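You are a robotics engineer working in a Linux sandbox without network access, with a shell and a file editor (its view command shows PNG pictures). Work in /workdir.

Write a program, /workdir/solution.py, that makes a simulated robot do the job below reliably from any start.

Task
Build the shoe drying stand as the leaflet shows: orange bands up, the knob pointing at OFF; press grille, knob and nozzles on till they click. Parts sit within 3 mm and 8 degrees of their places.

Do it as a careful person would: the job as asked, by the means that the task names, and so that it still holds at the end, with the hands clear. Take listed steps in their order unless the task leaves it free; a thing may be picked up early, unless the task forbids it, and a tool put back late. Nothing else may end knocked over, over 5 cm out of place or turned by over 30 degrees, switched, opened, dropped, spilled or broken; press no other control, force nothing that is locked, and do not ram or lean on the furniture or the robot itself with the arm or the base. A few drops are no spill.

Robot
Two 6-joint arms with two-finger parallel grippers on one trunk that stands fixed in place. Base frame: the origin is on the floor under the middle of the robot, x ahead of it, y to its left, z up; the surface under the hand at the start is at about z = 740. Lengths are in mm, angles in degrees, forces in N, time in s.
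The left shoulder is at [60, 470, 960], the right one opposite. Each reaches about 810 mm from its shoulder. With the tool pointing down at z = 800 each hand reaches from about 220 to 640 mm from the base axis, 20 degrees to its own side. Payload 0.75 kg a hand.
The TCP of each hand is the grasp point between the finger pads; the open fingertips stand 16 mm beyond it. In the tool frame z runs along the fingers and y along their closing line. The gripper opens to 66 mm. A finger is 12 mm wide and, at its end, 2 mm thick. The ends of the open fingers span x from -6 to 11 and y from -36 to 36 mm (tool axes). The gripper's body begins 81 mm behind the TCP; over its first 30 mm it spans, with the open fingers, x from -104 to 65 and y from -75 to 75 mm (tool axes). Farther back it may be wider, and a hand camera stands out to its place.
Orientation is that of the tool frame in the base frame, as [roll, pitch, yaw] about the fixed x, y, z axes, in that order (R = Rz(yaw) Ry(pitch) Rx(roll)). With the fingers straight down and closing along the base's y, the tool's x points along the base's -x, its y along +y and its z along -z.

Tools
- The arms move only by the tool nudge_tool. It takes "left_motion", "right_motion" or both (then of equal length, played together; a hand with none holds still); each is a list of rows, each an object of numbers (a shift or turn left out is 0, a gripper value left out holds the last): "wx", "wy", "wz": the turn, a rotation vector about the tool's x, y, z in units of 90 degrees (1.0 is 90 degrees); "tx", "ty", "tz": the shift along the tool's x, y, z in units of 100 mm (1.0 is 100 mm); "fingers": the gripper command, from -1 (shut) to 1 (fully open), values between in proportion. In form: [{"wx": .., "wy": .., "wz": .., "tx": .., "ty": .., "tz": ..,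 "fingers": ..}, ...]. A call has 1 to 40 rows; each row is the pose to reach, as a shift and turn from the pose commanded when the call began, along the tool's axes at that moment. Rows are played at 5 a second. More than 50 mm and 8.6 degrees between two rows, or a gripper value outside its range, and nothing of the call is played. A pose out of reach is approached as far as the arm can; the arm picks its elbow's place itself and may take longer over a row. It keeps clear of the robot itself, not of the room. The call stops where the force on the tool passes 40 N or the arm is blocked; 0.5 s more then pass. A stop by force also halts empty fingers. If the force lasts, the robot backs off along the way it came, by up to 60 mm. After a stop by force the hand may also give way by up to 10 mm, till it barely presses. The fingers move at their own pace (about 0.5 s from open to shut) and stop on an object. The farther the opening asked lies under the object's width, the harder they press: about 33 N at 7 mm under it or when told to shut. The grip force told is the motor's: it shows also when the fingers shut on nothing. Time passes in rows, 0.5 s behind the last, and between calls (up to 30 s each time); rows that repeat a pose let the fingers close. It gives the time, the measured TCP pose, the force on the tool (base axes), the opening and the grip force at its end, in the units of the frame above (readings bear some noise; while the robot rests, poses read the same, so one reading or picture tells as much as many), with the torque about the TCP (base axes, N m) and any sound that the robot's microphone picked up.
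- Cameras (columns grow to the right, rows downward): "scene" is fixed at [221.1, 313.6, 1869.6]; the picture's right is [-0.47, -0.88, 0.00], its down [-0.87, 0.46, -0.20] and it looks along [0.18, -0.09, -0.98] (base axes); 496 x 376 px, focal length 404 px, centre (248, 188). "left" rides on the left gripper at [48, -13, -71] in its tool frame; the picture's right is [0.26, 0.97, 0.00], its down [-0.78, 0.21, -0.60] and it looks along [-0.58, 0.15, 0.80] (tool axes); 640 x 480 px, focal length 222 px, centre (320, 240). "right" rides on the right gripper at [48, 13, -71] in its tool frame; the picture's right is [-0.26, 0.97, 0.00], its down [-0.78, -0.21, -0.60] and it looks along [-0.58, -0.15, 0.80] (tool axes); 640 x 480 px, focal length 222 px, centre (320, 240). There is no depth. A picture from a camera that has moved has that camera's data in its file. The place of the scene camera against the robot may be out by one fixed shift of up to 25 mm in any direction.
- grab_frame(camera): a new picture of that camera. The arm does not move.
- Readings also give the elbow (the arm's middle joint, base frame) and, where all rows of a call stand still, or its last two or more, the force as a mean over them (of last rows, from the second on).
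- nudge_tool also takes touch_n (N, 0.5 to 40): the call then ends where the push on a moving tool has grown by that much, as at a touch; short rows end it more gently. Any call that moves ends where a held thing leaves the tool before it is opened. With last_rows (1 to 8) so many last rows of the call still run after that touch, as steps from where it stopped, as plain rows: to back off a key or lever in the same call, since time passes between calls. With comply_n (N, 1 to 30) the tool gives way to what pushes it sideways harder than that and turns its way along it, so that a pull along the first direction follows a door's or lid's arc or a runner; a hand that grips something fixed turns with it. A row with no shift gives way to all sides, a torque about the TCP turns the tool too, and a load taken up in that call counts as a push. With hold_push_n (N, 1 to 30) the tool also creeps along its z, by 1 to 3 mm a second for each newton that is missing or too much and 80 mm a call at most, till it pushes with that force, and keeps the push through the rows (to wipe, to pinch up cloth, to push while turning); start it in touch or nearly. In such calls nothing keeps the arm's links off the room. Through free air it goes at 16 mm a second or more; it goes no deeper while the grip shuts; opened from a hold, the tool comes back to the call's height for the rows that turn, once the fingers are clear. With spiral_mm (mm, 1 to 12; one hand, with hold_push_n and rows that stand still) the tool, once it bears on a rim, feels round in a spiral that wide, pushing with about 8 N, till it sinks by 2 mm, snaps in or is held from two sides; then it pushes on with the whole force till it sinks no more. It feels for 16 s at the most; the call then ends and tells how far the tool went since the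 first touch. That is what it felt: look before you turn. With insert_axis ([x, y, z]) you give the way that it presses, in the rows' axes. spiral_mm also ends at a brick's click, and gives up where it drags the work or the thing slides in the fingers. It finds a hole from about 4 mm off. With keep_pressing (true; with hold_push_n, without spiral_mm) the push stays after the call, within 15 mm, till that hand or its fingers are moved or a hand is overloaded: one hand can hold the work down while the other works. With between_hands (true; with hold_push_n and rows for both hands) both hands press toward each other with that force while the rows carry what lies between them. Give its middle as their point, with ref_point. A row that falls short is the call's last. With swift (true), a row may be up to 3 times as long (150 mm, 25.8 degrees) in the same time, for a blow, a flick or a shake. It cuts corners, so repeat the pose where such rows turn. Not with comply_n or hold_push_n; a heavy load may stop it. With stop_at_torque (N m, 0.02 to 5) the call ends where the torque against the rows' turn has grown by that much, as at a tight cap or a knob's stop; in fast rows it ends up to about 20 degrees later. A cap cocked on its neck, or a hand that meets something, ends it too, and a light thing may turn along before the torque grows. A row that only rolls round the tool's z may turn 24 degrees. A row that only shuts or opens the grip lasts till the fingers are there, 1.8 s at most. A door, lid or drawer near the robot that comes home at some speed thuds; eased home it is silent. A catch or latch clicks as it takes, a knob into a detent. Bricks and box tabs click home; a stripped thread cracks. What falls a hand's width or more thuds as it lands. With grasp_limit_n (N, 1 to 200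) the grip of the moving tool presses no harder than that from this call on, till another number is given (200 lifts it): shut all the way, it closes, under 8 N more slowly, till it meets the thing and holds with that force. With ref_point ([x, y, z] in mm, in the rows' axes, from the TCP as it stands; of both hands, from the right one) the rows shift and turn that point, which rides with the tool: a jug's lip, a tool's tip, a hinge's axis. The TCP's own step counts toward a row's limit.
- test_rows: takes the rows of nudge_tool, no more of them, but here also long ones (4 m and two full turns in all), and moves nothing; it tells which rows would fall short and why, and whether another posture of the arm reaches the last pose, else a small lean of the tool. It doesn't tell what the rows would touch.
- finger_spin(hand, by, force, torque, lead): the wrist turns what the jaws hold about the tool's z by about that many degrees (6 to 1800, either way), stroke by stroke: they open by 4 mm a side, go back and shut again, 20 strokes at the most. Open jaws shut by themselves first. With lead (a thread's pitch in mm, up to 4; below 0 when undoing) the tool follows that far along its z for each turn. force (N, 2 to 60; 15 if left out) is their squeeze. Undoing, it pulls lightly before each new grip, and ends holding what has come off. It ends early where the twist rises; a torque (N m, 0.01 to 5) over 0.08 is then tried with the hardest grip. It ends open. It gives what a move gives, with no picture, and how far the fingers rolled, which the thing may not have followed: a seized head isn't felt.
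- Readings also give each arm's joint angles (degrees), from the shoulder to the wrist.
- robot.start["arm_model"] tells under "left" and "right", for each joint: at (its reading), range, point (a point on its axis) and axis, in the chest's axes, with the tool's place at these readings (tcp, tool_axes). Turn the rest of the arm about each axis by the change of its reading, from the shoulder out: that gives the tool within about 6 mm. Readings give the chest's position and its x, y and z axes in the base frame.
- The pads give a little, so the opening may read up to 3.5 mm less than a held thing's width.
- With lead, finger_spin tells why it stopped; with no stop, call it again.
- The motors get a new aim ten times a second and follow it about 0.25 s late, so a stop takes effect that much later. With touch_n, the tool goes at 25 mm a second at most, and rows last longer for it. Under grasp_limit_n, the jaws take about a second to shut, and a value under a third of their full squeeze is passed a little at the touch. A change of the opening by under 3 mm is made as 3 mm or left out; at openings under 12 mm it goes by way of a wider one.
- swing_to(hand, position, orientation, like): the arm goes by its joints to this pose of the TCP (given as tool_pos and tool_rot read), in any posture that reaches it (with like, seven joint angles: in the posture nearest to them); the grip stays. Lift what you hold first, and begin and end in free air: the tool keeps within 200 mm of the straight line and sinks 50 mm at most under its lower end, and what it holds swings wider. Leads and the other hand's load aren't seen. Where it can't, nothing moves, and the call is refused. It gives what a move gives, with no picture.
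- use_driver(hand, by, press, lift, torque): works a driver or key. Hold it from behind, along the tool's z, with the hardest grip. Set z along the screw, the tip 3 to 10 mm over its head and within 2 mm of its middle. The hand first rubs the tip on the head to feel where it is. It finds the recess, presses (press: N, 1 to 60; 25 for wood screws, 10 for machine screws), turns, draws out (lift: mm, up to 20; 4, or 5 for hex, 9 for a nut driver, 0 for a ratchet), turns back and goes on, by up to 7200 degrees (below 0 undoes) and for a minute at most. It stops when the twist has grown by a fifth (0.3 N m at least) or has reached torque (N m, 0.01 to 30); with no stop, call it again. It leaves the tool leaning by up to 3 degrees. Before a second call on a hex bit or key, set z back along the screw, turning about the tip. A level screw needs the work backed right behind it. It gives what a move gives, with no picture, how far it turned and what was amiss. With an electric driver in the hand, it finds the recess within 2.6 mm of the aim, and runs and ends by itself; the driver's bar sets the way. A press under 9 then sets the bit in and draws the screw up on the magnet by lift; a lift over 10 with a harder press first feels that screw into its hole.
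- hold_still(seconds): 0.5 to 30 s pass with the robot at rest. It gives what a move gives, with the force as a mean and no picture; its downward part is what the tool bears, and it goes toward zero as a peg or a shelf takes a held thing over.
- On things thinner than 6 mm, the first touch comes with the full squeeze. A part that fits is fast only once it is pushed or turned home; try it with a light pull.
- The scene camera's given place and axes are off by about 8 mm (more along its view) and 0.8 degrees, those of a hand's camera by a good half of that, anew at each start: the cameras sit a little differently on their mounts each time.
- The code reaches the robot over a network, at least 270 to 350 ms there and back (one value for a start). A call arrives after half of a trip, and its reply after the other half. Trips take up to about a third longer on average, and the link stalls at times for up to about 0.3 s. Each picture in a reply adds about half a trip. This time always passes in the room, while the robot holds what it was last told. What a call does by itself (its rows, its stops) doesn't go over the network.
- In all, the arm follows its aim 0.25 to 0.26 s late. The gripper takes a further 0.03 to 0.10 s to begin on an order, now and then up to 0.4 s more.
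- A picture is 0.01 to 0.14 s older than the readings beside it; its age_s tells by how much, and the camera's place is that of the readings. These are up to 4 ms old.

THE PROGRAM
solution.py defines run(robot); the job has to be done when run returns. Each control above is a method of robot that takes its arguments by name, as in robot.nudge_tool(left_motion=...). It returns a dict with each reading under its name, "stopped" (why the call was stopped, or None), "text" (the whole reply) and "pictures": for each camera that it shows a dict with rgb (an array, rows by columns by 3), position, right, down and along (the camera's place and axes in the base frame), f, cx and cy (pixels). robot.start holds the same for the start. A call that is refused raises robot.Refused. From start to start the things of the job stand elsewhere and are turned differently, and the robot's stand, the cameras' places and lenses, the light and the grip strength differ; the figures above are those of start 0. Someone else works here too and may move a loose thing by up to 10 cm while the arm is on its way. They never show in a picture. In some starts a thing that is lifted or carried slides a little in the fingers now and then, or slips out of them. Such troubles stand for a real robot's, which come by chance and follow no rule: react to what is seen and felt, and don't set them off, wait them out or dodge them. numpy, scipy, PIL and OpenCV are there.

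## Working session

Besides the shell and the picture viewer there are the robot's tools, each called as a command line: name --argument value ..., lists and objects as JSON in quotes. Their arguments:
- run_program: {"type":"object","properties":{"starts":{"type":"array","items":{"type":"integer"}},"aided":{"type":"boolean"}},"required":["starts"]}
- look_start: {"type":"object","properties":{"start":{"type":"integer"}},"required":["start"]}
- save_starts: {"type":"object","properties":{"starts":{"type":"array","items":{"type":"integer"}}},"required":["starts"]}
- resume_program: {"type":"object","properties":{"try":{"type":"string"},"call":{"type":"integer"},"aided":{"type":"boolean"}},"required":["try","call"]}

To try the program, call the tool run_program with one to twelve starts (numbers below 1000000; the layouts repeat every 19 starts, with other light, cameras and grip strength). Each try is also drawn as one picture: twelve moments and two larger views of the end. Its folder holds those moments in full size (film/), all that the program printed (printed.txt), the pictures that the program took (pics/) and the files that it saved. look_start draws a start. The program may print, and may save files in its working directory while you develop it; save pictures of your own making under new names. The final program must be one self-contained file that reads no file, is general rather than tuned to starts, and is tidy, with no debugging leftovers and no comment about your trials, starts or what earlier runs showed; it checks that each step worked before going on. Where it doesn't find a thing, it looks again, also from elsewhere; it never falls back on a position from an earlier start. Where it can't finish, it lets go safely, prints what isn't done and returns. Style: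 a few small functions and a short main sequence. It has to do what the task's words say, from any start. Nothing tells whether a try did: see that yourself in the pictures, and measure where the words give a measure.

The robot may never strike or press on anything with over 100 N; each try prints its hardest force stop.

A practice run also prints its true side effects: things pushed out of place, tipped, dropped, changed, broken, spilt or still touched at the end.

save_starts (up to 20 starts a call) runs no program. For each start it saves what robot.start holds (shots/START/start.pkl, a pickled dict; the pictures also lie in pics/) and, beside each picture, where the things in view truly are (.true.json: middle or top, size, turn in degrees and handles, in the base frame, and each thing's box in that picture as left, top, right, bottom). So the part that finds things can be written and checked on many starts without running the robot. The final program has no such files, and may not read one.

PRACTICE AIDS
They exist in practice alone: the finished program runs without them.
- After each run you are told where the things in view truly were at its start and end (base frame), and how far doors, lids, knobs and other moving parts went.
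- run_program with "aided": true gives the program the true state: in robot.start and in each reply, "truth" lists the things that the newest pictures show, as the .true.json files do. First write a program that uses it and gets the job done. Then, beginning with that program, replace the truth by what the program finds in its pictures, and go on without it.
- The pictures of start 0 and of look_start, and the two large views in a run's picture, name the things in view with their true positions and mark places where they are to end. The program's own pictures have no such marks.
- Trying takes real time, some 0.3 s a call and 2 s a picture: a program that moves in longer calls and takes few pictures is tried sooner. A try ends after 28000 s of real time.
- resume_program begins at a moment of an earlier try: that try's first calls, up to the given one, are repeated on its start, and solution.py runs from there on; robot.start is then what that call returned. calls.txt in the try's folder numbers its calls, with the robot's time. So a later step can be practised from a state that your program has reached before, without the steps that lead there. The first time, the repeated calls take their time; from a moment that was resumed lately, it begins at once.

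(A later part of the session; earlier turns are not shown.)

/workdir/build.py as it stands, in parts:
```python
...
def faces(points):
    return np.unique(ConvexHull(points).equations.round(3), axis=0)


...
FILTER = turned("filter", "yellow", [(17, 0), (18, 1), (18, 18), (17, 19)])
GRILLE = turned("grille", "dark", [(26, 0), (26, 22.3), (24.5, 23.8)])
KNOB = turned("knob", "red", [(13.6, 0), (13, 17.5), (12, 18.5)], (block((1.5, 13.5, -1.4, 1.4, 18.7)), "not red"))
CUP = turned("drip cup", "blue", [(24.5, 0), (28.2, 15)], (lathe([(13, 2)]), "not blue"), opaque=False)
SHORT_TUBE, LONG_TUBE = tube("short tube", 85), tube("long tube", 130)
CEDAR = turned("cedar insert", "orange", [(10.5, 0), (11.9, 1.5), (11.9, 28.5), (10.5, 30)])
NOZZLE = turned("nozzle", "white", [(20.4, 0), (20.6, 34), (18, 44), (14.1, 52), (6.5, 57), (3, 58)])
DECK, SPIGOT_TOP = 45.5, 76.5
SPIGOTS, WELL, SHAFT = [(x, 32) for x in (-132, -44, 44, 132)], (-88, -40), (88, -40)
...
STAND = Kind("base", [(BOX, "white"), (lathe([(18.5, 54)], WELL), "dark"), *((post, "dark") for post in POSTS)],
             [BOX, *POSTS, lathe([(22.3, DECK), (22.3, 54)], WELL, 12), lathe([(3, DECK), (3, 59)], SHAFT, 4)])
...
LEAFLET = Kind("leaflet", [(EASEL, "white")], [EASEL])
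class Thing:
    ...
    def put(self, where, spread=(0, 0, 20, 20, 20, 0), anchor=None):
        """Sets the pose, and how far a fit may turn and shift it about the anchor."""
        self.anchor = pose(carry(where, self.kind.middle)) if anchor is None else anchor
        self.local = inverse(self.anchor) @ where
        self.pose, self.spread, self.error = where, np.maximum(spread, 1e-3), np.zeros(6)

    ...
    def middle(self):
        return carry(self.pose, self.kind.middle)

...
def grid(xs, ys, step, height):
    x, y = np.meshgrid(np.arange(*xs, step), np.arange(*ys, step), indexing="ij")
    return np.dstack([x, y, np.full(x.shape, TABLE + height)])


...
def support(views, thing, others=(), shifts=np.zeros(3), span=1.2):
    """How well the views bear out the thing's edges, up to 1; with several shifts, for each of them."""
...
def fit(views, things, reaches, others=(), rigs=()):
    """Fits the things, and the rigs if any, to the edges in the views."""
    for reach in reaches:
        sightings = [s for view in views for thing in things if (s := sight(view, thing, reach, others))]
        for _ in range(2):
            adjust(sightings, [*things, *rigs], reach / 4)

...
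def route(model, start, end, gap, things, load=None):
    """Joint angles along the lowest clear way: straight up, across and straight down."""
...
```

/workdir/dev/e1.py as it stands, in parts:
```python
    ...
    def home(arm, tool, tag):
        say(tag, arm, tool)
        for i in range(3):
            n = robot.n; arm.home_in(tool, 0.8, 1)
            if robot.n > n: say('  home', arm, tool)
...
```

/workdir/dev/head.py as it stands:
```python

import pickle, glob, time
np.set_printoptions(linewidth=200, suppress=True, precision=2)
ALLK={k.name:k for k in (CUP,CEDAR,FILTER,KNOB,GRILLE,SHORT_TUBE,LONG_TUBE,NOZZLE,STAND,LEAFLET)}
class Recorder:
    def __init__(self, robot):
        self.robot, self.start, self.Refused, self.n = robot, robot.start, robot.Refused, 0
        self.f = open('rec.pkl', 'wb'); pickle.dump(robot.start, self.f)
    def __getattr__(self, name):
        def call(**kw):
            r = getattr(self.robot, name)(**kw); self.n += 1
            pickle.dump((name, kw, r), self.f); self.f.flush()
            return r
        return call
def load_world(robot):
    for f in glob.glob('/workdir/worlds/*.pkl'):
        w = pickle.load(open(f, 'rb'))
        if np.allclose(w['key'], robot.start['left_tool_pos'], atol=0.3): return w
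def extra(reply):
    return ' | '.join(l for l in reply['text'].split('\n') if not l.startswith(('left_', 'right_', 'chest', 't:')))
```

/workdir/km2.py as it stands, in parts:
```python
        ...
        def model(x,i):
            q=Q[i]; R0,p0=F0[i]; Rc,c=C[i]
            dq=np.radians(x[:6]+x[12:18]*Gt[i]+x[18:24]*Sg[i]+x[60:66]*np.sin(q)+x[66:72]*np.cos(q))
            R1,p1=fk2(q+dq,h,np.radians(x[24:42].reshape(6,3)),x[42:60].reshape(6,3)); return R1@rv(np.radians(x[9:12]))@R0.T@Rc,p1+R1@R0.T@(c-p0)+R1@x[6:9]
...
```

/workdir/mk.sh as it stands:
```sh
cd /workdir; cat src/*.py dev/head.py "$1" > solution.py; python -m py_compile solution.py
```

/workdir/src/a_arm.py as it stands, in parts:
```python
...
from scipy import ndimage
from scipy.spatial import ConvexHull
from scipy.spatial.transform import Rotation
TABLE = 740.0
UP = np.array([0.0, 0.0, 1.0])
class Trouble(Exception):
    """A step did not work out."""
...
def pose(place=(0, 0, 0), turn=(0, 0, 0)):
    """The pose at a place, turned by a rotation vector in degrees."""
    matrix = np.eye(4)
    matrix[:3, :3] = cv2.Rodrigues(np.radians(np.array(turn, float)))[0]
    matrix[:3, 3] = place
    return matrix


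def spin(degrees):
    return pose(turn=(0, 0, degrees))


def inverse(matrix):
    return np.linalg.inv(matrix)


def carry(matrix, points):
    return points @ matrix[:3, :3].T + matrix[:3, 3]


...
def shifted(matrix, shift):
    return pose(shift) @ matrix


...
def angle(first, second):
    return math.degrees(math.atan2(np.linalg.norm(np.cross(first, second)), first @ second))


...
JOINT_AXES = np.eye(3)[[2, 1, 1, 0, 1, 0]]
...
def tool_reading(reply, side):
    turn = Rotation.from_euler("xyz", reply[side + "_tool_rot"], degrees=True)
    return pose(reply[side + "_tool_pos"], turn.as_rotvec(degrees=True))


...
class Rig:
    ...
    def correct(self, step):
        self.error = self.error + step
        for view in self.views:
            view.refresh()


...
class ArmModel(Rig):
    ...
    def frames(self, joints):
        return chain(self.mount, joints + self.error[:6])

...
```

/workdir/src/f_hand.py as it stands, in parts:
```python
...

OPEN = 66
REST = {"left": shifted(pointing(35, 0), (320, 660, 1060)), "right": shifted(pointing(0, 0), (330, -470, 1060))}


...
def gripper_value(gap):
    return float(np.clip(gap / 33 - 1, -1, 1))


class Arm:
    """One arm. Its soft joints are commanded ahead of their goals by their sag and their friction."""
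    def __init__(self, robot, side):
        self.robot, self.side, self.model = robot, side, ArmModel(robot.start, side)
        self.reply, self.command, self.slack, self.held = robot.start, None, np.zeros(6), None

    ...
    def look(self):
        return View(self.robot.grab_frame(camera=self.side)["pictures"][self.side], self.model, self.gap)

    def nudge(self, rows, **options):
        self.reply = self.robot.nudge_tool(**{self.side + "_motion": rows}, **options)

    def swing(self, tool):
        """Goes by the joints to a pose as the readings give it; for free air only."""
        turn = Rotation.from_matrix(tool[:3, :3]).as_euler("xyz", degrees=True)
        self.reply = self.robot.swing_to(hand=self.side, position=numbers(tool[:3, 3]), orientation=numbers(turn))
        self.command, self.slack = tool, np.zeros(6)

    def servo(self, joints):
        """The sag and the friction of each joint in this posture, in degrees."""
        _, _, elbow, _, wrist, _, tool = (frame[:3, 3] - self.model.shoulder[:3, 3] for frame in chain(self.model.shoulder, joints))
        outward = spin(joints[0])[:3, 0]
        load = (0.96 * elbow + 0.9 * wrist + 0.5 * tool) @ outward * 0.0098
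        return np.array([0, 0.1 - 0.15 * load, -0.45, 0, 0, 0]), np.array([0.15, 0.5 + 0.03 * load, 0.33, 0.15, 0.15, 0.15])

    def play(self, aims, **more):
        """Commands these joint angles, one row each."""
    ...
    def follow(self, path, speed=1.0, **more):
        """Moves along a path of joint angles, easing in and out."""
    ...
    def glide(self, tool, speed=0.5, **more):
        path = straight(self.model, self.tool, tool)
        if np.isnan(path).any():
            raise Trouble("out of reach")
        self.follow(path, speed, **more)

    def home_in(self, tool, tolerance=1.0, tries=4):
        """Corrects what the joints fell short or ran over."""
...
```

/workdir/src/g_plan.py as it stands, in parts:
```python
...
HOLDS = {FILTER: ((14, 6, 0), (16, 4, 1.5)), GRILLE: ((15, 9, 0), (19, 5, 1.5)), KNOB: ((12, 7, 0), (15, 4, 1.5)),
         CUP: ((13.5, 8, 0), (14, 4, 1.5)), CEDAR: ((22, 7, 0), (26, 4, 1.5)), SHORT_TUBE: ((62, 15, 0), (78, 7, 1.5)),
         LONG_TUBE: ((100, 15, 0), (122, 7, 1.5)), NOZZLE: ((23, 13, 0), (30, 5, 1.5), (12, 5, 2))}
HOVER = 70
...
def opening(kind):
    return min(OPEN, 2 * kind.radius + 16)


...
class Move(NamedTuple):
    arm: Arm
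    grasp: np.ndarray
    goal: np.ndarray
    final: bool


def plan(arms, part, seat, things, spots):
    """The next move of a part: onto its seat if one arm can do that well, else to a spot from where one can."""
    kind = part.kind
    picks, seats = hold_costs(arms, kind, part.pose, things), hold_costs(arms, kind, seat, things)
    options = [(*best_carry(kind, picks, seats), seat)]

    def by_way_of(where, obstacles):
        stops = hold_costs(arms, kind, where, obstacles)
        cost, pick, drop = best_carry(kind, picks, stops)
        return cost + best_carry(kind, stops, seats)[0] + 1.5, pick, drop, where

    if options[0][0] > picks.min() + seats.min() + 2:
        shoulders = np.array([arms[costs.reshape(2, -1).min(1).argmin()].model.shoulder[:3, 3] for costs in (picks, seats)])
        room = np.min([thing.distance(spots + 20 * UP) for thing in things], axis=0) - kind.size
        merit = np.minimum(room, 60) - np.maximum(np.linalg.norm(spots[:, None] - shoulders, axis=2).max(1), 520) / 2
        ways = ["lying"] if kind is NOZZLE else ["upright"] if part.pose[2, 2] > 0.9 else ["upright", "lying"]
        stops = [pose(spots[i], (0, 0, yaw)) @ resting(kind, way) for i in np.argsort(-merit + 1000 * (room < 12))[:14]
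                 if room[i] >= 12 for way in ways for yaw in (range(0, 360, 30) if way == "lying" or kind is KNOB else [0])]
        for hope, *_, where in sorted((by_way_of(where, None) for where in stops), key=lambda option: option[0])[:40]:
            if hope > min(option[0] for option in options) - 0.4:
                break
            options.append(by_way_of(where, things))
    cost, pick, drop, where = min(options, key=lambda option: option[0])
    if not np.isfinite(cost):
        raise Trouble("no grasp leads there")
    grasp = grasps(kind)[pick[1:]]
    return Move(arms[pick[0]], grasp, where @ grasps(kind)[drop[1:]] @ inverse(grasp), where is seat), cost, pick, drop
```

View /workdir/v/a.png

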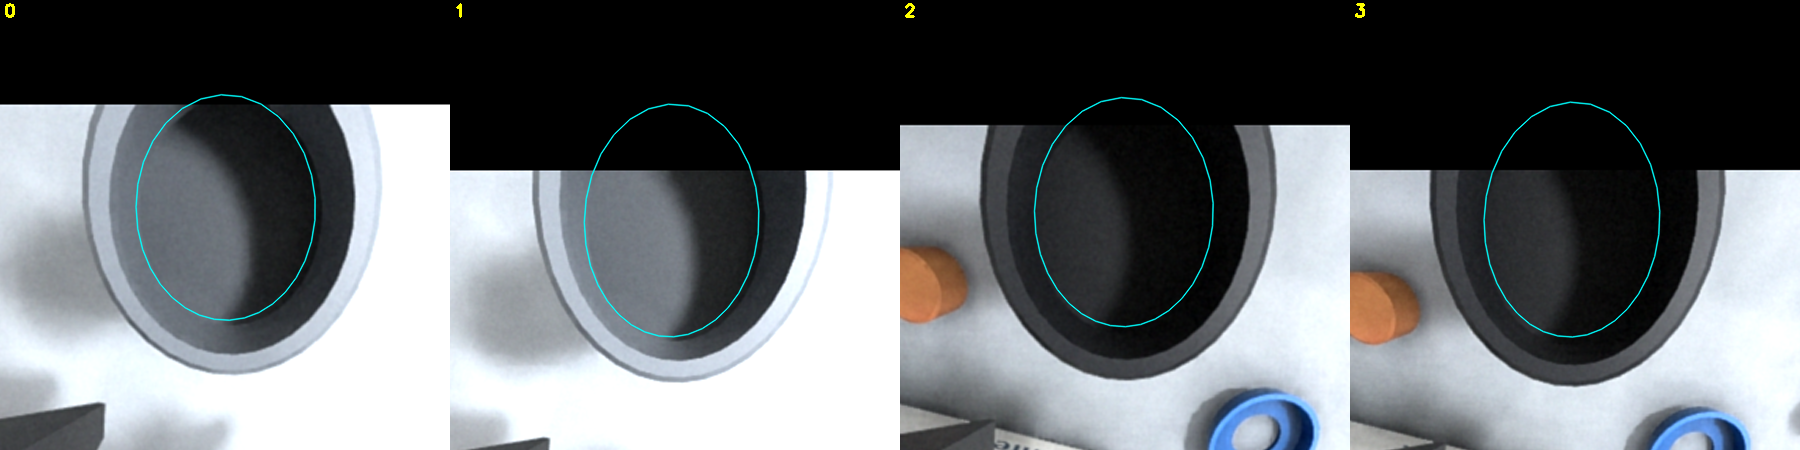

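View /workdir/v/b.png

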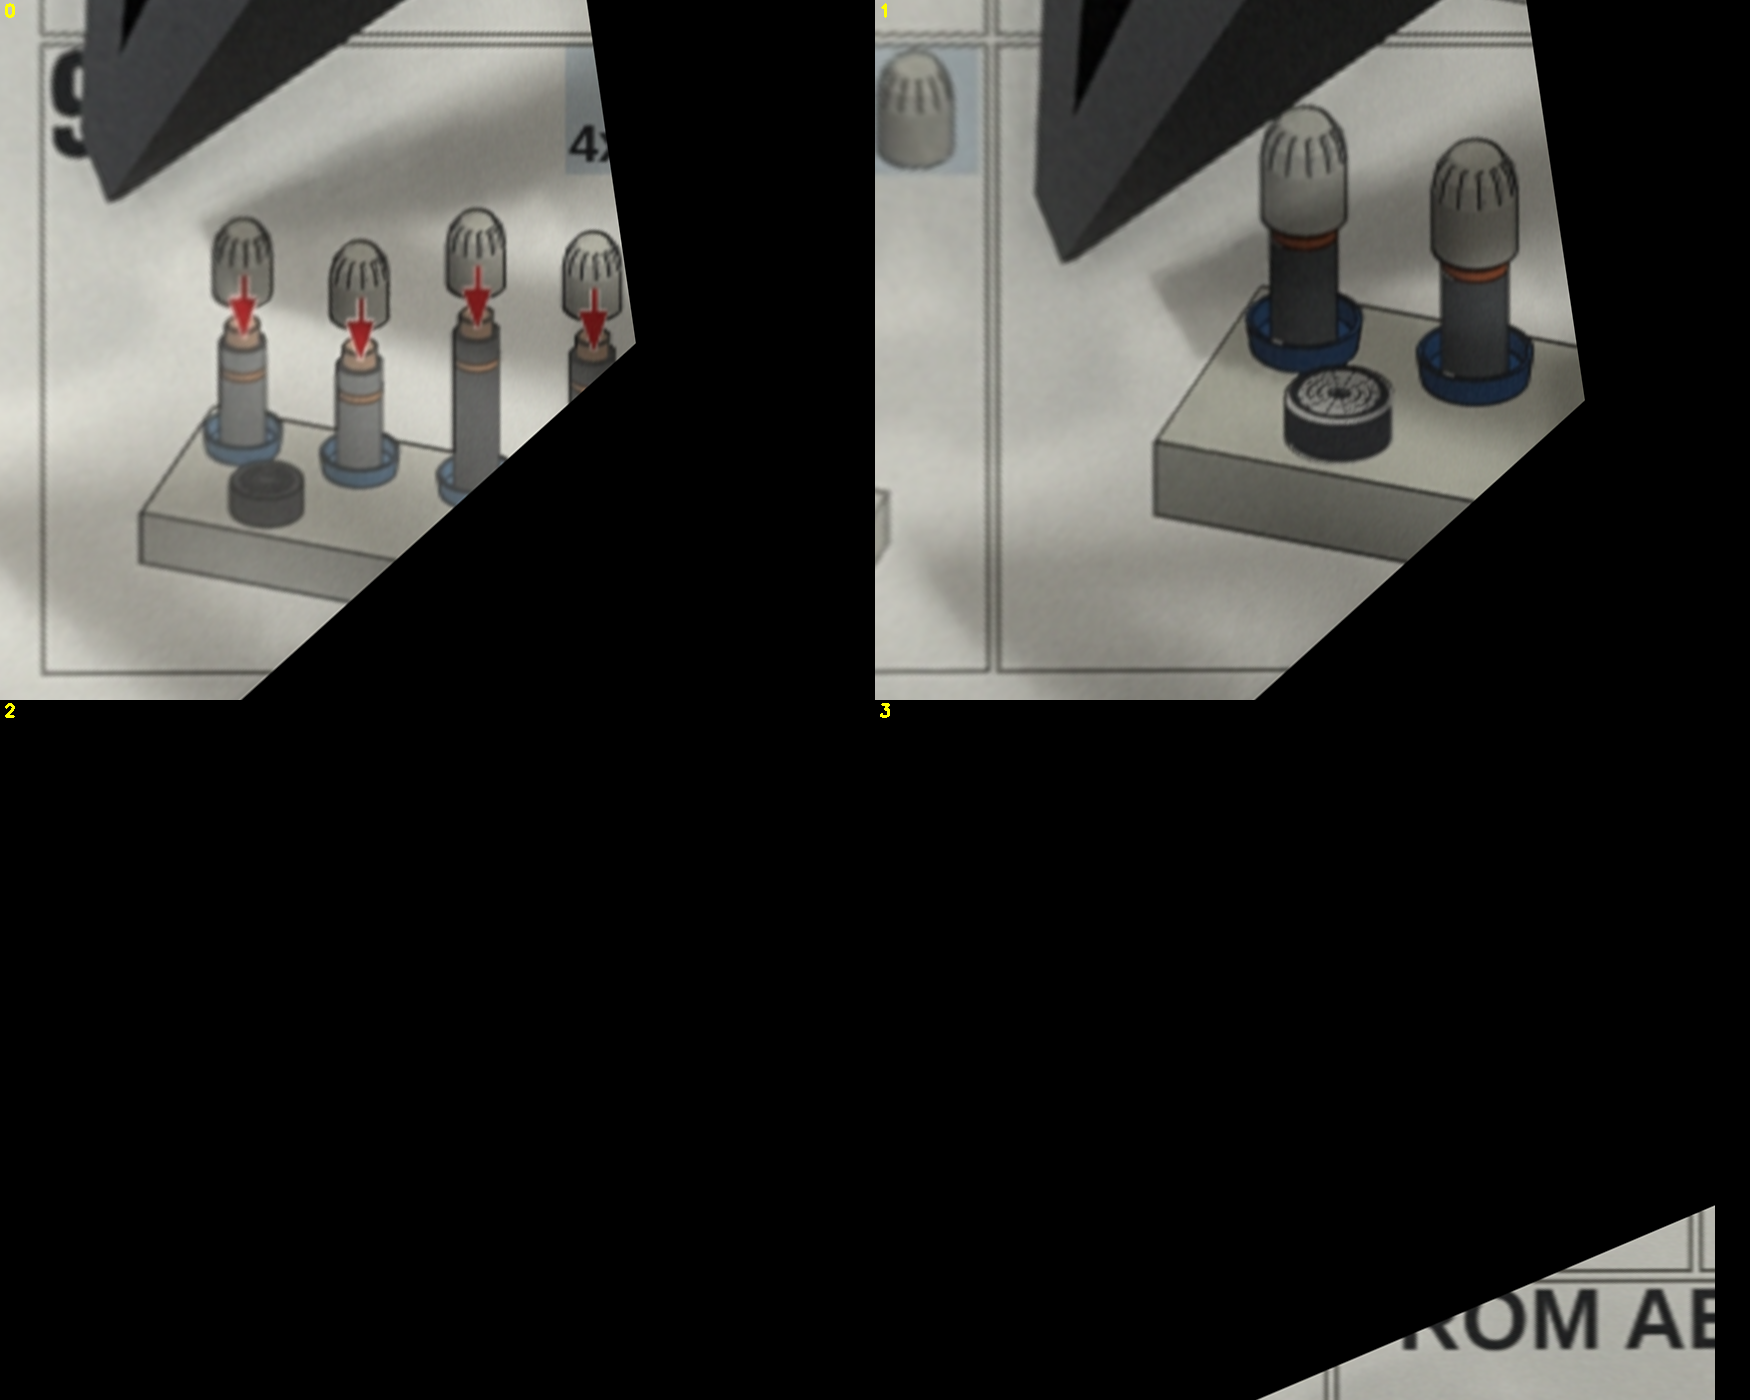

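```bash
cd /workdir
python - <<'EOF'
import re
p='/workdir/src/f_hand.py'; s=open(p).read()
s=s.replace('''OPEN = 66
''','''OPEN = 66
STIFFNESS = np.array([1.2, 5.9, 5.0, 1.0, 1.3, 0.3])  # N m for a degree
''')
s=s.replace('''self.reply, self.command, self.slack, self.held = robot.start, None, np.zeros(6), None''','''self.reply, self.command, self.slack = robot.start, None, np.zeros(6)
        self.held, self.grip = None, None''')
s+='''
    def press(self, force):
        """Pushes straight down with this force and lets up again; tells whether something clicked."""
        joints, (sag, friction) = self.joints, self.servo(self.joints)
        *frames, tool = self.model.frames(joints)
        levers = np.array([np.cross(tool[:3, 3] - frame[:3, 3], frame[:3, :3] @ axis)[2] / 1000
                           for frame, axis in zip(frames, JOINT_AXES)])
        push = force * levers / STIFFNESS + friction * np.clip(levers / 0.1, -1, 1)
        self.play([joints + sag + share * push for share in (0.3, 0.5, 0.7, 0.85, 1, 1, 1, 1)])
        clicked = "click" in self.reply["text"]
        self.play([self.joints + sag + share * push for share in (0.6, 0.3, 0)])
        self.slack = np.zeros(6)
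        return clicked or "click" in self.reply["text"]

    def set_fingers(self, gap):
        self.nudge([{"fingers": gripper_value(gap)}])
'''
open(p,'w').write(s)
p='/workdir/src/g_plan.py'; s=open(p).read()
s=s.replace(", where is seat), cost, pick, drop",", where is seat, cost)").replace("    final: bool\n","    final: bool\n    cost: float\n")
s=s.replace("CEDAR: ((22, 7, 0), (26, 4, 1.5))","CEDAR: ((24, 6, 0), (26, 4, 1.5))")
open(p,'w').write(s)
EOF
cat > src/h_bench.py <<'EOF'

# ---------------------------------------------------------------- the work

class Seat(NamedTuple):
    """A part's place on the base: the height of its foot where it first meets the rim, and when it is home."""
    kind: Kind
    place: tuple
    mouth: float
    home: float


TUBES, TUBE_FOOT = (SHORT_TUBE, SHORT_TUBE, LONG_TUBE, LONG_TUBE), DECK + 4
TUBE_TOPS = [(place, TUBE_FOOT + kind.height) for place, kind in zip(SPIGOTS, TUBES)]
SEATS = [Seat(FILTER, WELL, 54, DECK), Seat(GRILLE, WELL, 54, DECK), Seat(KNOB, SHAFT, 59, DECK + 1),
         *(Seat(CUP, place, SPIGOT_TOP, DECK) for place in SPIGOTS),
         *(Seat(kind, place, SPIGOT_TOP, TUBE_FOOT) for place, kind in zip(SPIGOTS, TUBES)),
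         *(Seat(CEDAR, place, top, top - 14.5) for place, top in TUBE_TOPS),
         *(Seat(NOZZLE, place, top, top - 15) for place, top in TUBE_TOPS)]
CLICKING, OFF = (GRILLE, KNOB, NOZZLE), -90
PROBES = [(0, 0), (0, 0), *(carry(spin(turn), np.array([1.6 + turn / 600, 0, 0]))[:2] for turn in range(0, 1100, 137))]


class Bench:
    """What is known of the table, and what the arms do on it."""

    def __init__(self, robot):
        self.robot, self.arms = robot, [Arm(robot, side) for side in REST]
        self.stand, self.leaflet, self.loose, self.seated, self.spots = None, None, [], {}, None

    def things(self, but=None):
        return [thing for thing in (self.stand, self.leaflet, *self.loose, *self.seated.values()) if thing is not but]

    def seat_pose(self, seat, height=None):
        return self.stand.pose @ pose((*seat.place, seat.home if height is None else height), (0, 0, OFF))

    def refit_stand(self, view):
        self.stand.put(self.stand.pose, (0, 0, 1, 3, 3, 0))
        fit([view], [self.stand], (6, 4, 2), self.things())
        for seat, part in self.seated.items():
            part.put(self.seat_pose(seat))
        note("stand", self.stand.error[2:5], support([view], self.stand, self.things()))

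    def travel(self, arm, tool, **more):
        load = carry(arm.grip, arm.held.kind.corners) if arm.held else None
        arm.follow(route(arm.model, arm.tool, tool, arm.gap if arm.held else OPEN, self.things(arm.held), load), **more)

    def rest(self, arm):
        if math.dist(arm.tool[:3, 3], REST[arm.side][:3, 3]) > 80:
            self.travel(arm, REST[arm.side])

    def pick(self, part, move):
        arm, kind, planned = move.arm, part.kind, part.pose
        self.rest(self.arms[arm is self.arms[0]])
        self.travel(arm, shifted(planned @ move.grasp, UP * HOVER), fingers=gripper_value(opening(kind)))
        view = arm.look()
        part.put(planned, (0, 0, 10 * (kind is KNOB or planned[2, 2] < 0.9), 5, 5, 0))
        fit([view], [part], (6, 4, 2), self.things())
        note("refit", part.error[2:5], support([view], part, self.things()))
        if support([view], part, self.things()) < 0.25 or np.linalg.norm(part.error[2:5]) > 8:
            raise Trouble(f"the {kind.name} is not where it was")
        tool = part.pose @ move.grasp
        arm.glide(shifted(tool, UP * 25))
        arm.home_in(shifted(tool, UP * 25), 2.5, 2)
        arm.glide(tool, 0.3)
        arm.home_in(tool, 2, 2)
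        arm.set_fingers(0)
        note("closed", (arm.tool - tool)[:3, 3], arm.gap)
        if abs(arm.gap - 2 * kind.radius + 2.2) > 3:
            raise Trouble(f"the fingers missed the {kind.name}")
        grip = inverse(arm.tool) @ part.pose
        arm.held, arm.grip = part, shifted(grip, (0, -carry(grip, kind.middle)[1], 0))

    def measure_grip(self, arm, view):
        part = arm.held
        part.put(arm.tool @ arm.grip, (1.5, 5, 1.5 + 3 * (part.kind is KNOB), 3, 1.5, 3), arm.tool)
        fit([view], [part], (12, 8, 5, 3, 2), self.things())
        note("in hand", part.error, support([view], part, self.things()))
        arm.grip = inverse(arm.tool) @ part.pose

    def let_go(self, arm):
        part, arm.held = arm.held, None
        arm.set_fingers(opening(part.kind))
        self.travel(arm, shifted(arm.tool, UP * HOVER))
        return arm.look()

    def put_down(self, arm, where):
        part = arm.held
        self.travel(arm, shifted(where @ inverse(arm.grip), UP * 30))
        self.measure_grip(arm, arm.look())
        arm.glide(shifted(where @ inverse(arm.grip), -UP), 0.25)
        part.put(shifted(where, (arm.tool @ arm.grip - where)[:3, 3] * (1, 1, 0)))
        note("put down", (arm.tool @ arm.grip - where)[:3, 3])
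        view = self.let_go(arm)
        fit([view], [part], (8, 5, 3, 2), self.things())
        note("rests", part.error[2:5], support([view], part, self.things()))

    def lead_in(self, arm, seat, turn):
        """Feels for the seat's mouth with the held part, till the part goes in."""
        def tool_at(height, offset):
            return shifted(self.seat_pose(seat, height) @ turn, (*offset, 0)) @ inverse(arm.grip)

        def foot():
            return (inverse(self.stand.pose) @ arm.tool @ arm.grip)[:3, 3] - (*seat.place, seat.mouth)

        self.travel(arm, tool_at(seat.mouth + 28, (0, 0)))
        for offset in PROBES:
            view = arm.look()
            self.measure_grip(arm, view)
            self.refit_stand(view)
            arm.glide(tool_at(seat.mouth + 4, offset), 0.3)
            arm.home_in(tool_at(seat.mouth + 4, offset), 1, 2)
            note("above", foot())
            arm.glide(tool_at(seat.mouth - 5.5, offset), 0.15)
            note("probe", foot(), arm.reply[arm.side + "_wrist_force"])
            if foot()[2] < -3:
                return
            arm.glide(shifted(arm.tool, UP * 12), 0.3)
        raise Trouble(f"the {seat.kind.name} does not go in")

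    def push_home(self, arm, seat):
        def proud():
            return (arm.tool @ arm.grip)[2, 3] - TABLE - seat.home

        arm.glide(shifted(arm.tool, -UP * proud()), 0.2)
        note("down", proud(), arm.reply[arm.side + "_wrist_force"])
        for force in (18, 26, 32) if seat.kind in CLICKING else (5, 10, 16):
            clicked = arm.press(force)
            note("pressed", force, clicked, proud())
            if clicked if seat.kind in CLICKING else proud() < 2.5:
                return
        raise Trouble(f"the {seat.kind.name} does not go home")

    def mount(self, seat):
        seats = [other for other in SEATS if other.kind is seat.kind and other not in self.seated]
        parts = [part for part in self.loose if part.kind is seat.kind]
        ways = [[math.dist(self.seat_pose(other)[:2, 3], part.middle[:2]) ** 2 for part in parts] for other in seats]
        part = parts[linear_sum_assignment(ways)[1][0]]
        for _ in range(4):
            move = plan(self.arms, part, self.seat_pose(seat, seat.home + 8), self.things(part), self.spots)
            note("=====", seat.kind.name, move.arm.side, move.final, move.cost, angle(-(part.pose @ move.grasp)[:3, 2], UP), angle(-(move.goal @ move.grasp)[:3, 2], UP))
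            self.pick(part, move)
            if move.final:
                self.lead_in(move.arm, seat, inverse(self.seat_pose(seat, seat.home + 8)) @ move.goal)
                self.push_home(move.arm, seat)
                part.put(self.seat_pose(seat), (2, 2, 5, 3, 3, 3))
                self.loose.remove(part)
                self.seated[seat] = part
                view = self.let_go(move.arm)
                fit([view], [part], (4, 3, 2), self.things())
                note("seated", part.error, support([view], part, self.things()))
                return
            self.put_down(move.arm, move.goal)
EOF
sed -i 's/^from scipy.spatial import ConvexHull/from scipy.optimize import linear_sum_assignment\nfrom scipy.spatial import ConvexHull/' src/a_arm.py
cat >> dev/head.py <<'EOF'
REC = [None]
def note(*a):
    r = REC[0]
    print(*((r.n, 't%.0f' % r.t) if r else ()), *(('%.2f' % x) if isinstance(x, float) else x for x in a), flush=True)
def dev_bench(robot):
    robot = Recorder(robot); REC[0] = robot; w = load_world(robot); b = Bench(robot)
    for a in b.arms: a.model.correct(w['cal'][a.side])
    T = [Thing(ALLK[n], P) for n, P in w['things']]
    b.stand = [t for t in T if t.kind is STAND][0]; b.leaflet = [t for t in T if t.kind is LEAFLET][0]; b.loose = [t for t in T if t.kind not in (STAND, LEAFLET)]
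    hull = faces(np.array([t.middle[:2] for t in T if t.kind is not LEAFLET]))
    G = grid((300, 640), (-330, 700), 30, 0).reshape(-1, 3); b.spots = G[(G[:, :2] @ hull[:, :2].T + hull[:, 2]).max(1) < 25]
    for a in b.arms[::-1]: a.swing(REST[a.side])
    return b
EOF
python - <<'EOF'
p='/workdir/dev/head.py'; s=open(p).read()
s=s.replace("self.n += 1\n","self.n += 1; self.t = r.get('t', 0)\n            x = ' | '.join(l for l in r['text'].split('\\n') if not l.startswith(('left', 'right', 'chest', 't:')))\n            if x and name != 'grab_frame': note('   >>', x[:300])\n").replace("self.n = robot, robot.start, robot.Refused, 0","self.n = robot, robot.start, robot.Refused, 0; self.t = 0")
open(p,'w').write(s)
EOF
cat > dev/e4.py <<'EOF'
def run(robot):
    b = dev_bench(robot)
    for i in (0, 1, 2, 3, 7, 11, 15, 6, 10, 14, 18):
        try: b.mount(SEATS[i])
        except Trouble as e:
            note('TROUBLE', e)
            for a in b.arms:
                if a.held:
                    p = a.held; p.put(a.tool @ a.grip); b.loose.remove(p); b.seated[SEATS[i]] = p; b.let_go(a); a.swing(tool_reading(a.reply, a.side))
    for a in b.arms: b.rest(a)
EOF
bash mk.sh dev/e4.py
```

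```text
(no output)
```

run_program --starts '[0,1]'

```text
start 0: the program ran to its end; ended at 563 s after 292 calls; force stops 0; side effects: none; picture: runs/012_start0/film.png
truly, at the start (base frame, mm): drying stand base middle [464.0, 271.0, 778.0], turned -91.0 degrees; drip cup middle [362.0, 513.0, 747.0], turned -163.0 degrees; short air tube middle [328.0, 55.0, 782.0], turned -122.0 degrees; cedar insert middle [317.0, 586.0, 755.0], turned -146.0 degrees; drip cup middle [264.0, -45.0, 747.0], turned 151.0 degrees; short air tube middle [461.0, 715.0, 782.0], turned -129.0 degrees; cedar insert middle [577.0, 652.0, 755.0], turned -171.0 degrees; drip cup middle [266.0, 684.0, 747.0], turned -121.0 degrees; long air tube middle [427.0, -91.0, 805.0], turned 32.0 degrees; cedar insert middle [331.0, 346.0, 755.0], turned 2.0 degrees; drip cup middle [274.0, -132.0, 747.0], turned 106.0 degrees; long air tube middle [297.0, 418.0, 805.0], turned -107.0 degrees; cedar insert middle [608.0, -75.0, 755.0], turned 172.0 degrees; air filter middle [600.0, 80.0, 749.0], turned -178.0 degrees; air nozzle middle [342.0, 739.0, 761.0], turned 91.0 degrees; air nozzle middle [481.0, 612.0, 761.0], turned 152.0 degrees
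truly, at the end (base frame, mm): drying stand base middle [464.0, 271.0, 778.0], turned -91.0 degrees; drip cup middle [493.0, 138.0, 793.0], turned 39.0 degrees; short air tube middle [328.0, 55.0, 782.0], turned -122.0 degrees; drip cup middle [264.0, -45.0, 747.0], turned 151.0 degrees; short air tube middle [499.0, 402.0, 832.0], turned -71.0 degrees; drip cup middle [499.0, 402.0, 793.0], turned 109.0 degrees; long air tube middle [427.0, -91.0, 805.0], turned 32.0 degrees; cedar insert middle [331.0, 346.0, 755.0], turned 2.0 degrees; drip cup middle [274.0, -132.0, 747.0], turned 106.0 degrees; long air tube middle [494.0, 138.0, 855.0], turned 98.0 degrees; cedar insert middle [608.0, -75.0, 755.0], turned 172.0 degrees; air filter middle [426.0, 360.0, 795.0], turned 139.0 degrees; air nozzle middle [505.0, 413.0, 898.0], turned -106.0 degrees; air nozzle middle [505.0, 141.0, 943.0], turned -174.0 degrees; air nozzle middle [609.0, 202.0, 761.0], turned 154.0 degrees; air nozzle middle [456.0, -172.0, 761.0], turned 41.0 degrees
osed [ 0.53  0.79 -1.38] 22.40
217 t0 in hand [-0.2   0.29  0.06  0.87 -0.58 -0.18] 0.67
217 t0 stand [-0.07 -0.71  0.66] 0.77
220 t439 above [-0.02  0.81  2.85]
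221 t441 probe [-0.61 -0.03 -4.52] [1.3, -1.2, 3.5]
222 t443 down 0.27 [1.5, -1.5, 3.3]
224 t447 pressed 5 False -0.89
227 t0 seated [-0.31 -0.15  0.6  -1.5   1.23 -0.21] 0.59
227 t0 ===== nozzle left True 0.99 39.00 51.00
229 t0 refit [ 0.05 -0.23  0.87] 0.72
232 t463 closed [2.03 1.35 0.03] 37.90
234 t0 in hand [-0.55 -0.49 -0.35  0.03 -0.22  0.43] 0.49
234 t0 stand [ 0.38  0.57 -0.28] 0.72
235 t474 above [ 0.45 -0.3   5.21]
236 t476 probe [1.27 0.95 0.94] [0.8, -2.9, 7.2]
238 t0 in hand [-0.12 -0.08  0.1   0.28  0.34 -0.05] 0.49
238 t0 stand [-0.04  0.04 -0.08] 0.68
241 t483 above [-0.09  0.26  1.71]
242 t484 probe [1.8  1.62 1.24] [-0.1, -0.8, 8.0]
244 t0 in hand [-0.18 -0.06 -0.03  0.02 -0.02 -0.1 ] 0.50
244 t0 stand [-0.08  0.42 -0.15] 0.71
246 t490 above [-0.36  2.22  4.59]
247 t492 probe [-0.42  2.38  0.99] [-2.3, 3.7, 7.3]
249 t0 in hand [ 0.11 -0.08  0.05 -0.47  0.14  0.1 ] 0.48
249 t0 stand [ 0.08 -0.18 -0.08] 0.68
251 t497 above [-2.03 -1.35  3.44]
252 t498 probe [ 0.1  -0.18  0.48] [0.2, -1.8, 7.2]
254 t0 in hand [-0.16  0.12  0.07  0.35 -0.19 -0.18] 0.51
254 t0 stand [-0.01  0.02  0.23] 0.71
256 t503 above [2.4  0.77 4.81]
257 t506 probe [2.92 1.21 1.18] [-2.2, 2.2, 7.1]
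259 t0 in hand [ 0.12 -0.09  0.23 -0.09 -0.01  0.08] 0.47
259 t0 stand [-0.03  0.06 -0.12] 0.70
260 t510 above [-1.73  0.55  4.41]
261 t512 probe [-0.5   2.62  1.16] [-1.1, -1.7, 7.8]
263 t0 in hand [-0.21 -0.1  -0.07  0.21  0.02  0.11] 0.46
263 t0 stand [-0.01 -0.01  0.09] 0.76
264 t515 above [ 1.13 -2.58  4.34]
265 t518 probe [ 1.74 -1.15  0.71] [-0.7, -2.0, 7.4]
267 t0 in hand [ 0.01 -0.1   0.27 -0.46  0.04 -0.11] 0.48
267 t0 stand [ 0.01 -0.33 -0.26] 0.72
269 t523 above [1.47 2.18 3.41]
270 t525 probe [2.74 3.7  0.82] [-1.2, 1.6, 7.4]
272 t0 in hand [-0.29  0.02 -0.2   0.23 -0.05  0.21] 0.50
272 t0 stand [0.03 0.34 0.23] 0.69
274 t530 above [-2.73 -1.19  3.71]
275 t532 probe [-1.55 -0.36  0.86] [-2.7, 1.9, 6.2]
277 t0 in hand [ 0.06 -0.02  0.24 -0.24  0.12  0.2 ] 0.47
277 t0 stand [ 0.01 -0.19 -0.01] 0.69
280 t538 above [ 2.63 -1.09  3.61]
281 t540 probe [ 3.02 -0.27  0.53] [0.3, -0.9, 6.6]
283 t0 in hand [ 0.06 -0.04  0.14  0.03 -0.09 -0.53] 0.44
283 t0 stand [-0.02 -0.07  0.09] 0.71
285 t546 above [-1.04  2.75  2.93]
286 t547 probe [-0.43  4.1   0.84] [-1.6, 0.0, 8.9]
287 t549 TROUBLE the nozzle does not go in

start 1: the program ran to its end; ended at 780 s after 419 calls; force stops 0; side effects: none; picture: runs/012_start1/film.png
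truly, at the start (base frame, mm): drying stand base middle [525.0, 140.0, 778.0], turned -89.0 degrees; drip cup middle [334.0, 626.0, 747.0], turned -149.0 degrees; short air tube middle [674.0, 64.0, 782.0], turned 48.0 degrees; cedar insert middle [406.0, 352.0, 755.0], turned 61.0 degrees; drip cup middle [559.0, -155.0, 747.0], turned -91.0 degrees; short air tube middle [550.0, 355.0, 782.0], turned 125.0 degrees; cedar insert middle [407.0, 106.0, 755.0], turned -161.0 degrees; drip cup middle [327.0, 236.0, 747.0], turned -109.0 degrees; long air tube middle [294.0, -112.0, 805.0], turned 98.0 degrees; cedar insert middle [336.0, 3.0, 755.0], turned -63.0 degrees; drip cup middle [327.0, -185.0, 747.0], turned 28.0 degrees; long air tube middle [552.0, 443.0, 805.0], turned -166.0 degrees; cedar insert middle [497.0, -237.0, 755.0], turned 123.0 degrees; air filter middle [300.0, 79.0, 749.0], turned 102.0 degrees; air nozzle middle [468.0, 421.0, 761.0], turned -148.0 degrees; air nozzle middle [536.0, 516.0, 761.0], turned -131.0 degrees
truly, at the end (base frame, mm): drying stand base middle [525.0, 140.0, 778.0], turned -89.0 degrees; drip cup middle [553.0, 272.0, 793.0], turned 121.0 degrees; short air tube middle [674.0, 64.0, 782.0], turned 48.0 degrees; cedar insert middle [554.0, 273.0, 874.0], turned -15.0 degrees; drip cup middle [559.0, -155.0, 747.0], turned -91.0 degrees; short air tube middle [554.0, 273.0, 832.0], turned 104.0 degrees; drip cup middle [560.0, 8.0, 793.0], turned -70.0 degrees; long air tube middle [294.0, -112.0, 805.0], turned 98.0 degrees; cedar insert middle [336.0, 3.0, 755.0], turned -63.0 degrees; drip cup middle [327.0, -185.0, 747.0], turned 28.0 degrees; long air tube middle [559.0, 9.0, 855.0], turned -119.0 degrees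; cedar insert middle [497.0, -237.0, 755.0], turned 123.0 degrees; air filter middle [347.0, 62.0, 749.0], turned 103.0 degrees; air nozzle middle [560.0, 8.0, 931.0], turned 112.0 degrees; air nozzle middle [519.0, 191.0, 814.0], turned 48.0 degrees; air nozzle middle [617.0, -254.0, 761.0], turned -109.0 degrees
.08  0.14  0.06] 0.43
325 t584 above [ 0.8  -1.7   6.17]
326 t586 probe [ 1.36 -2.32  0.62] [1.8, -0.8, 4.6]
328 t0 in hand [0.05 0.39 0.06 0.42 0.05 0.44] 0.87
328 t0 stand [ 0.31 -0.38 -0.3 ] 0.55
331 t592 above [0.41 1.94 2.72]
332 t594 probe [2.94 2.95 0.5 ] [1.4, 0.7, 4.8]
334 t0 in hand [ 0.15  0.2   0.16 -0.39  0.08 -0.14] 0.88
334 t0 stand [-0.24  0.24  0.26] 0.44
337 t601 above [-3.75 -0.33  4.21]
338 t603 probe [-4.14  0.08 -0.06] [-6.6, 4.9, 6.0]
340 t0 in hand [-0.03 -1.22 -0.11  0.62 -0.08 -0.36] 0.88
340 t0 stand [-0.06  0.18 -0.21] 0.53
342 t608 above [ 2.74 -1.79  3.53]
343 t610 probe [3.24 0.39 1.28] [1.4, 0.1, 4.4]
345 t0 in hand [-0.04  1.04  0.03 -0.32  0.01  0.5 ] 0.87
345 t0 stand [ 0.05 -0.09  0.06] 0.47
348 t617 above [-1.66  3.39  2.06]
349 t618 probe [ 0.22  0.28 -4.65] [-3.3, 1.6, 2.6]
350 t621 down 0.96 [-6.2, 4.5, 2.9]
352 t625 pressed 5 False 0.64
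355 t0 seated [ 0.31 -0.35 -0.54 -0.34  0.43 -0.15] 0.79
355 t0 ===== long tube left True 0.94 45.00 45.00
358 t0 refit [-0.   -0.28  0.78] 0.80
362 t648 closed [ 0.54 -1.74 -0.99] 30.20
364 t0 in hand [ 0.27 -0.12 -0.15  1.9  -0.24  0.86] 0.82
364 t0 stand [-0.04  0.03  0.  ] 0.31
365 t657 above [-0.66  0.12  4.07]
366 t659 probe [-1.04 -0.18 -3.41] [1.1, -0.9, 3.6]
367 t662 down 2.28 [2.3, -0.2, 3.1]
369 t666 pressed 5 False -1.69
372 t0 seated [ 0.75  0.39  0.83 -1.08  0.97  0.38] 0.79
372 t0 ===== cedar insert left True 2.33 51.00 51.00
374 t0 refit [0.   0.44 0.66] 0.64
378 t684 closed [ 0.59  2.67 -2.1 ] 22.40
381 t0 in hand [ 0.21  2.05  0.29  0.25 -0.26  1.73] 0.60
381 t0 stand [ 0.12 -0.8   0.25] 0.40
384 t703 above [-0.12  1.77  5.71]
385 t705 probe [ 0.04  0.65 -2.63] [2.0, 0.2, 4.5]
387 t0 in hand [ 0.    0.22  0.15 -0.01  0.36  0.16] 0.61
387 t0 stand [0.13 0.36 0.01] 0.33
389 t710 above [-0.09 -0.19  3.97]
390 t712 probe [ 0.48 -0.84 -3.93] [-1.0, 0.5, 3.4]
391 t714 down 1.33 [3.5, -2.5, 3.0]
393 t717 pressed 5 False 1.72
396 t0 seated [ 0.05 -0.02  0.68 -1.26 -0.37  1.22] 0.53
396 t0 ===== nozzle left True 1.51 33.00 57.00
399 t0 refit [-0.35  0.42  0.01] 0.65
402 t740 closed [ 0.88 -0.79 -0.34] 38.10
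404 t0 in hand [ 0.34  0.76 -0.61 -0.77  0.08  0.03] 0.21
404 t0 stand [0. 0. 0.] 0.00
406 t751 above [0.17 0.64 3.98]
407 t753 probe [ 0.42 -0.76 -3.31] [-0.7, 0.5, 3.2]
408 t755 down 10.00 [1.2, 1.5, 7.4]
410 t759 pressed 18 False 3.50
411 t762    >> heard: snap
412 t763 pressed 26 False -2.41
414 t767 pressed 32 False -2.75
414 t767 TROUBLE the nozzle does not go home
```

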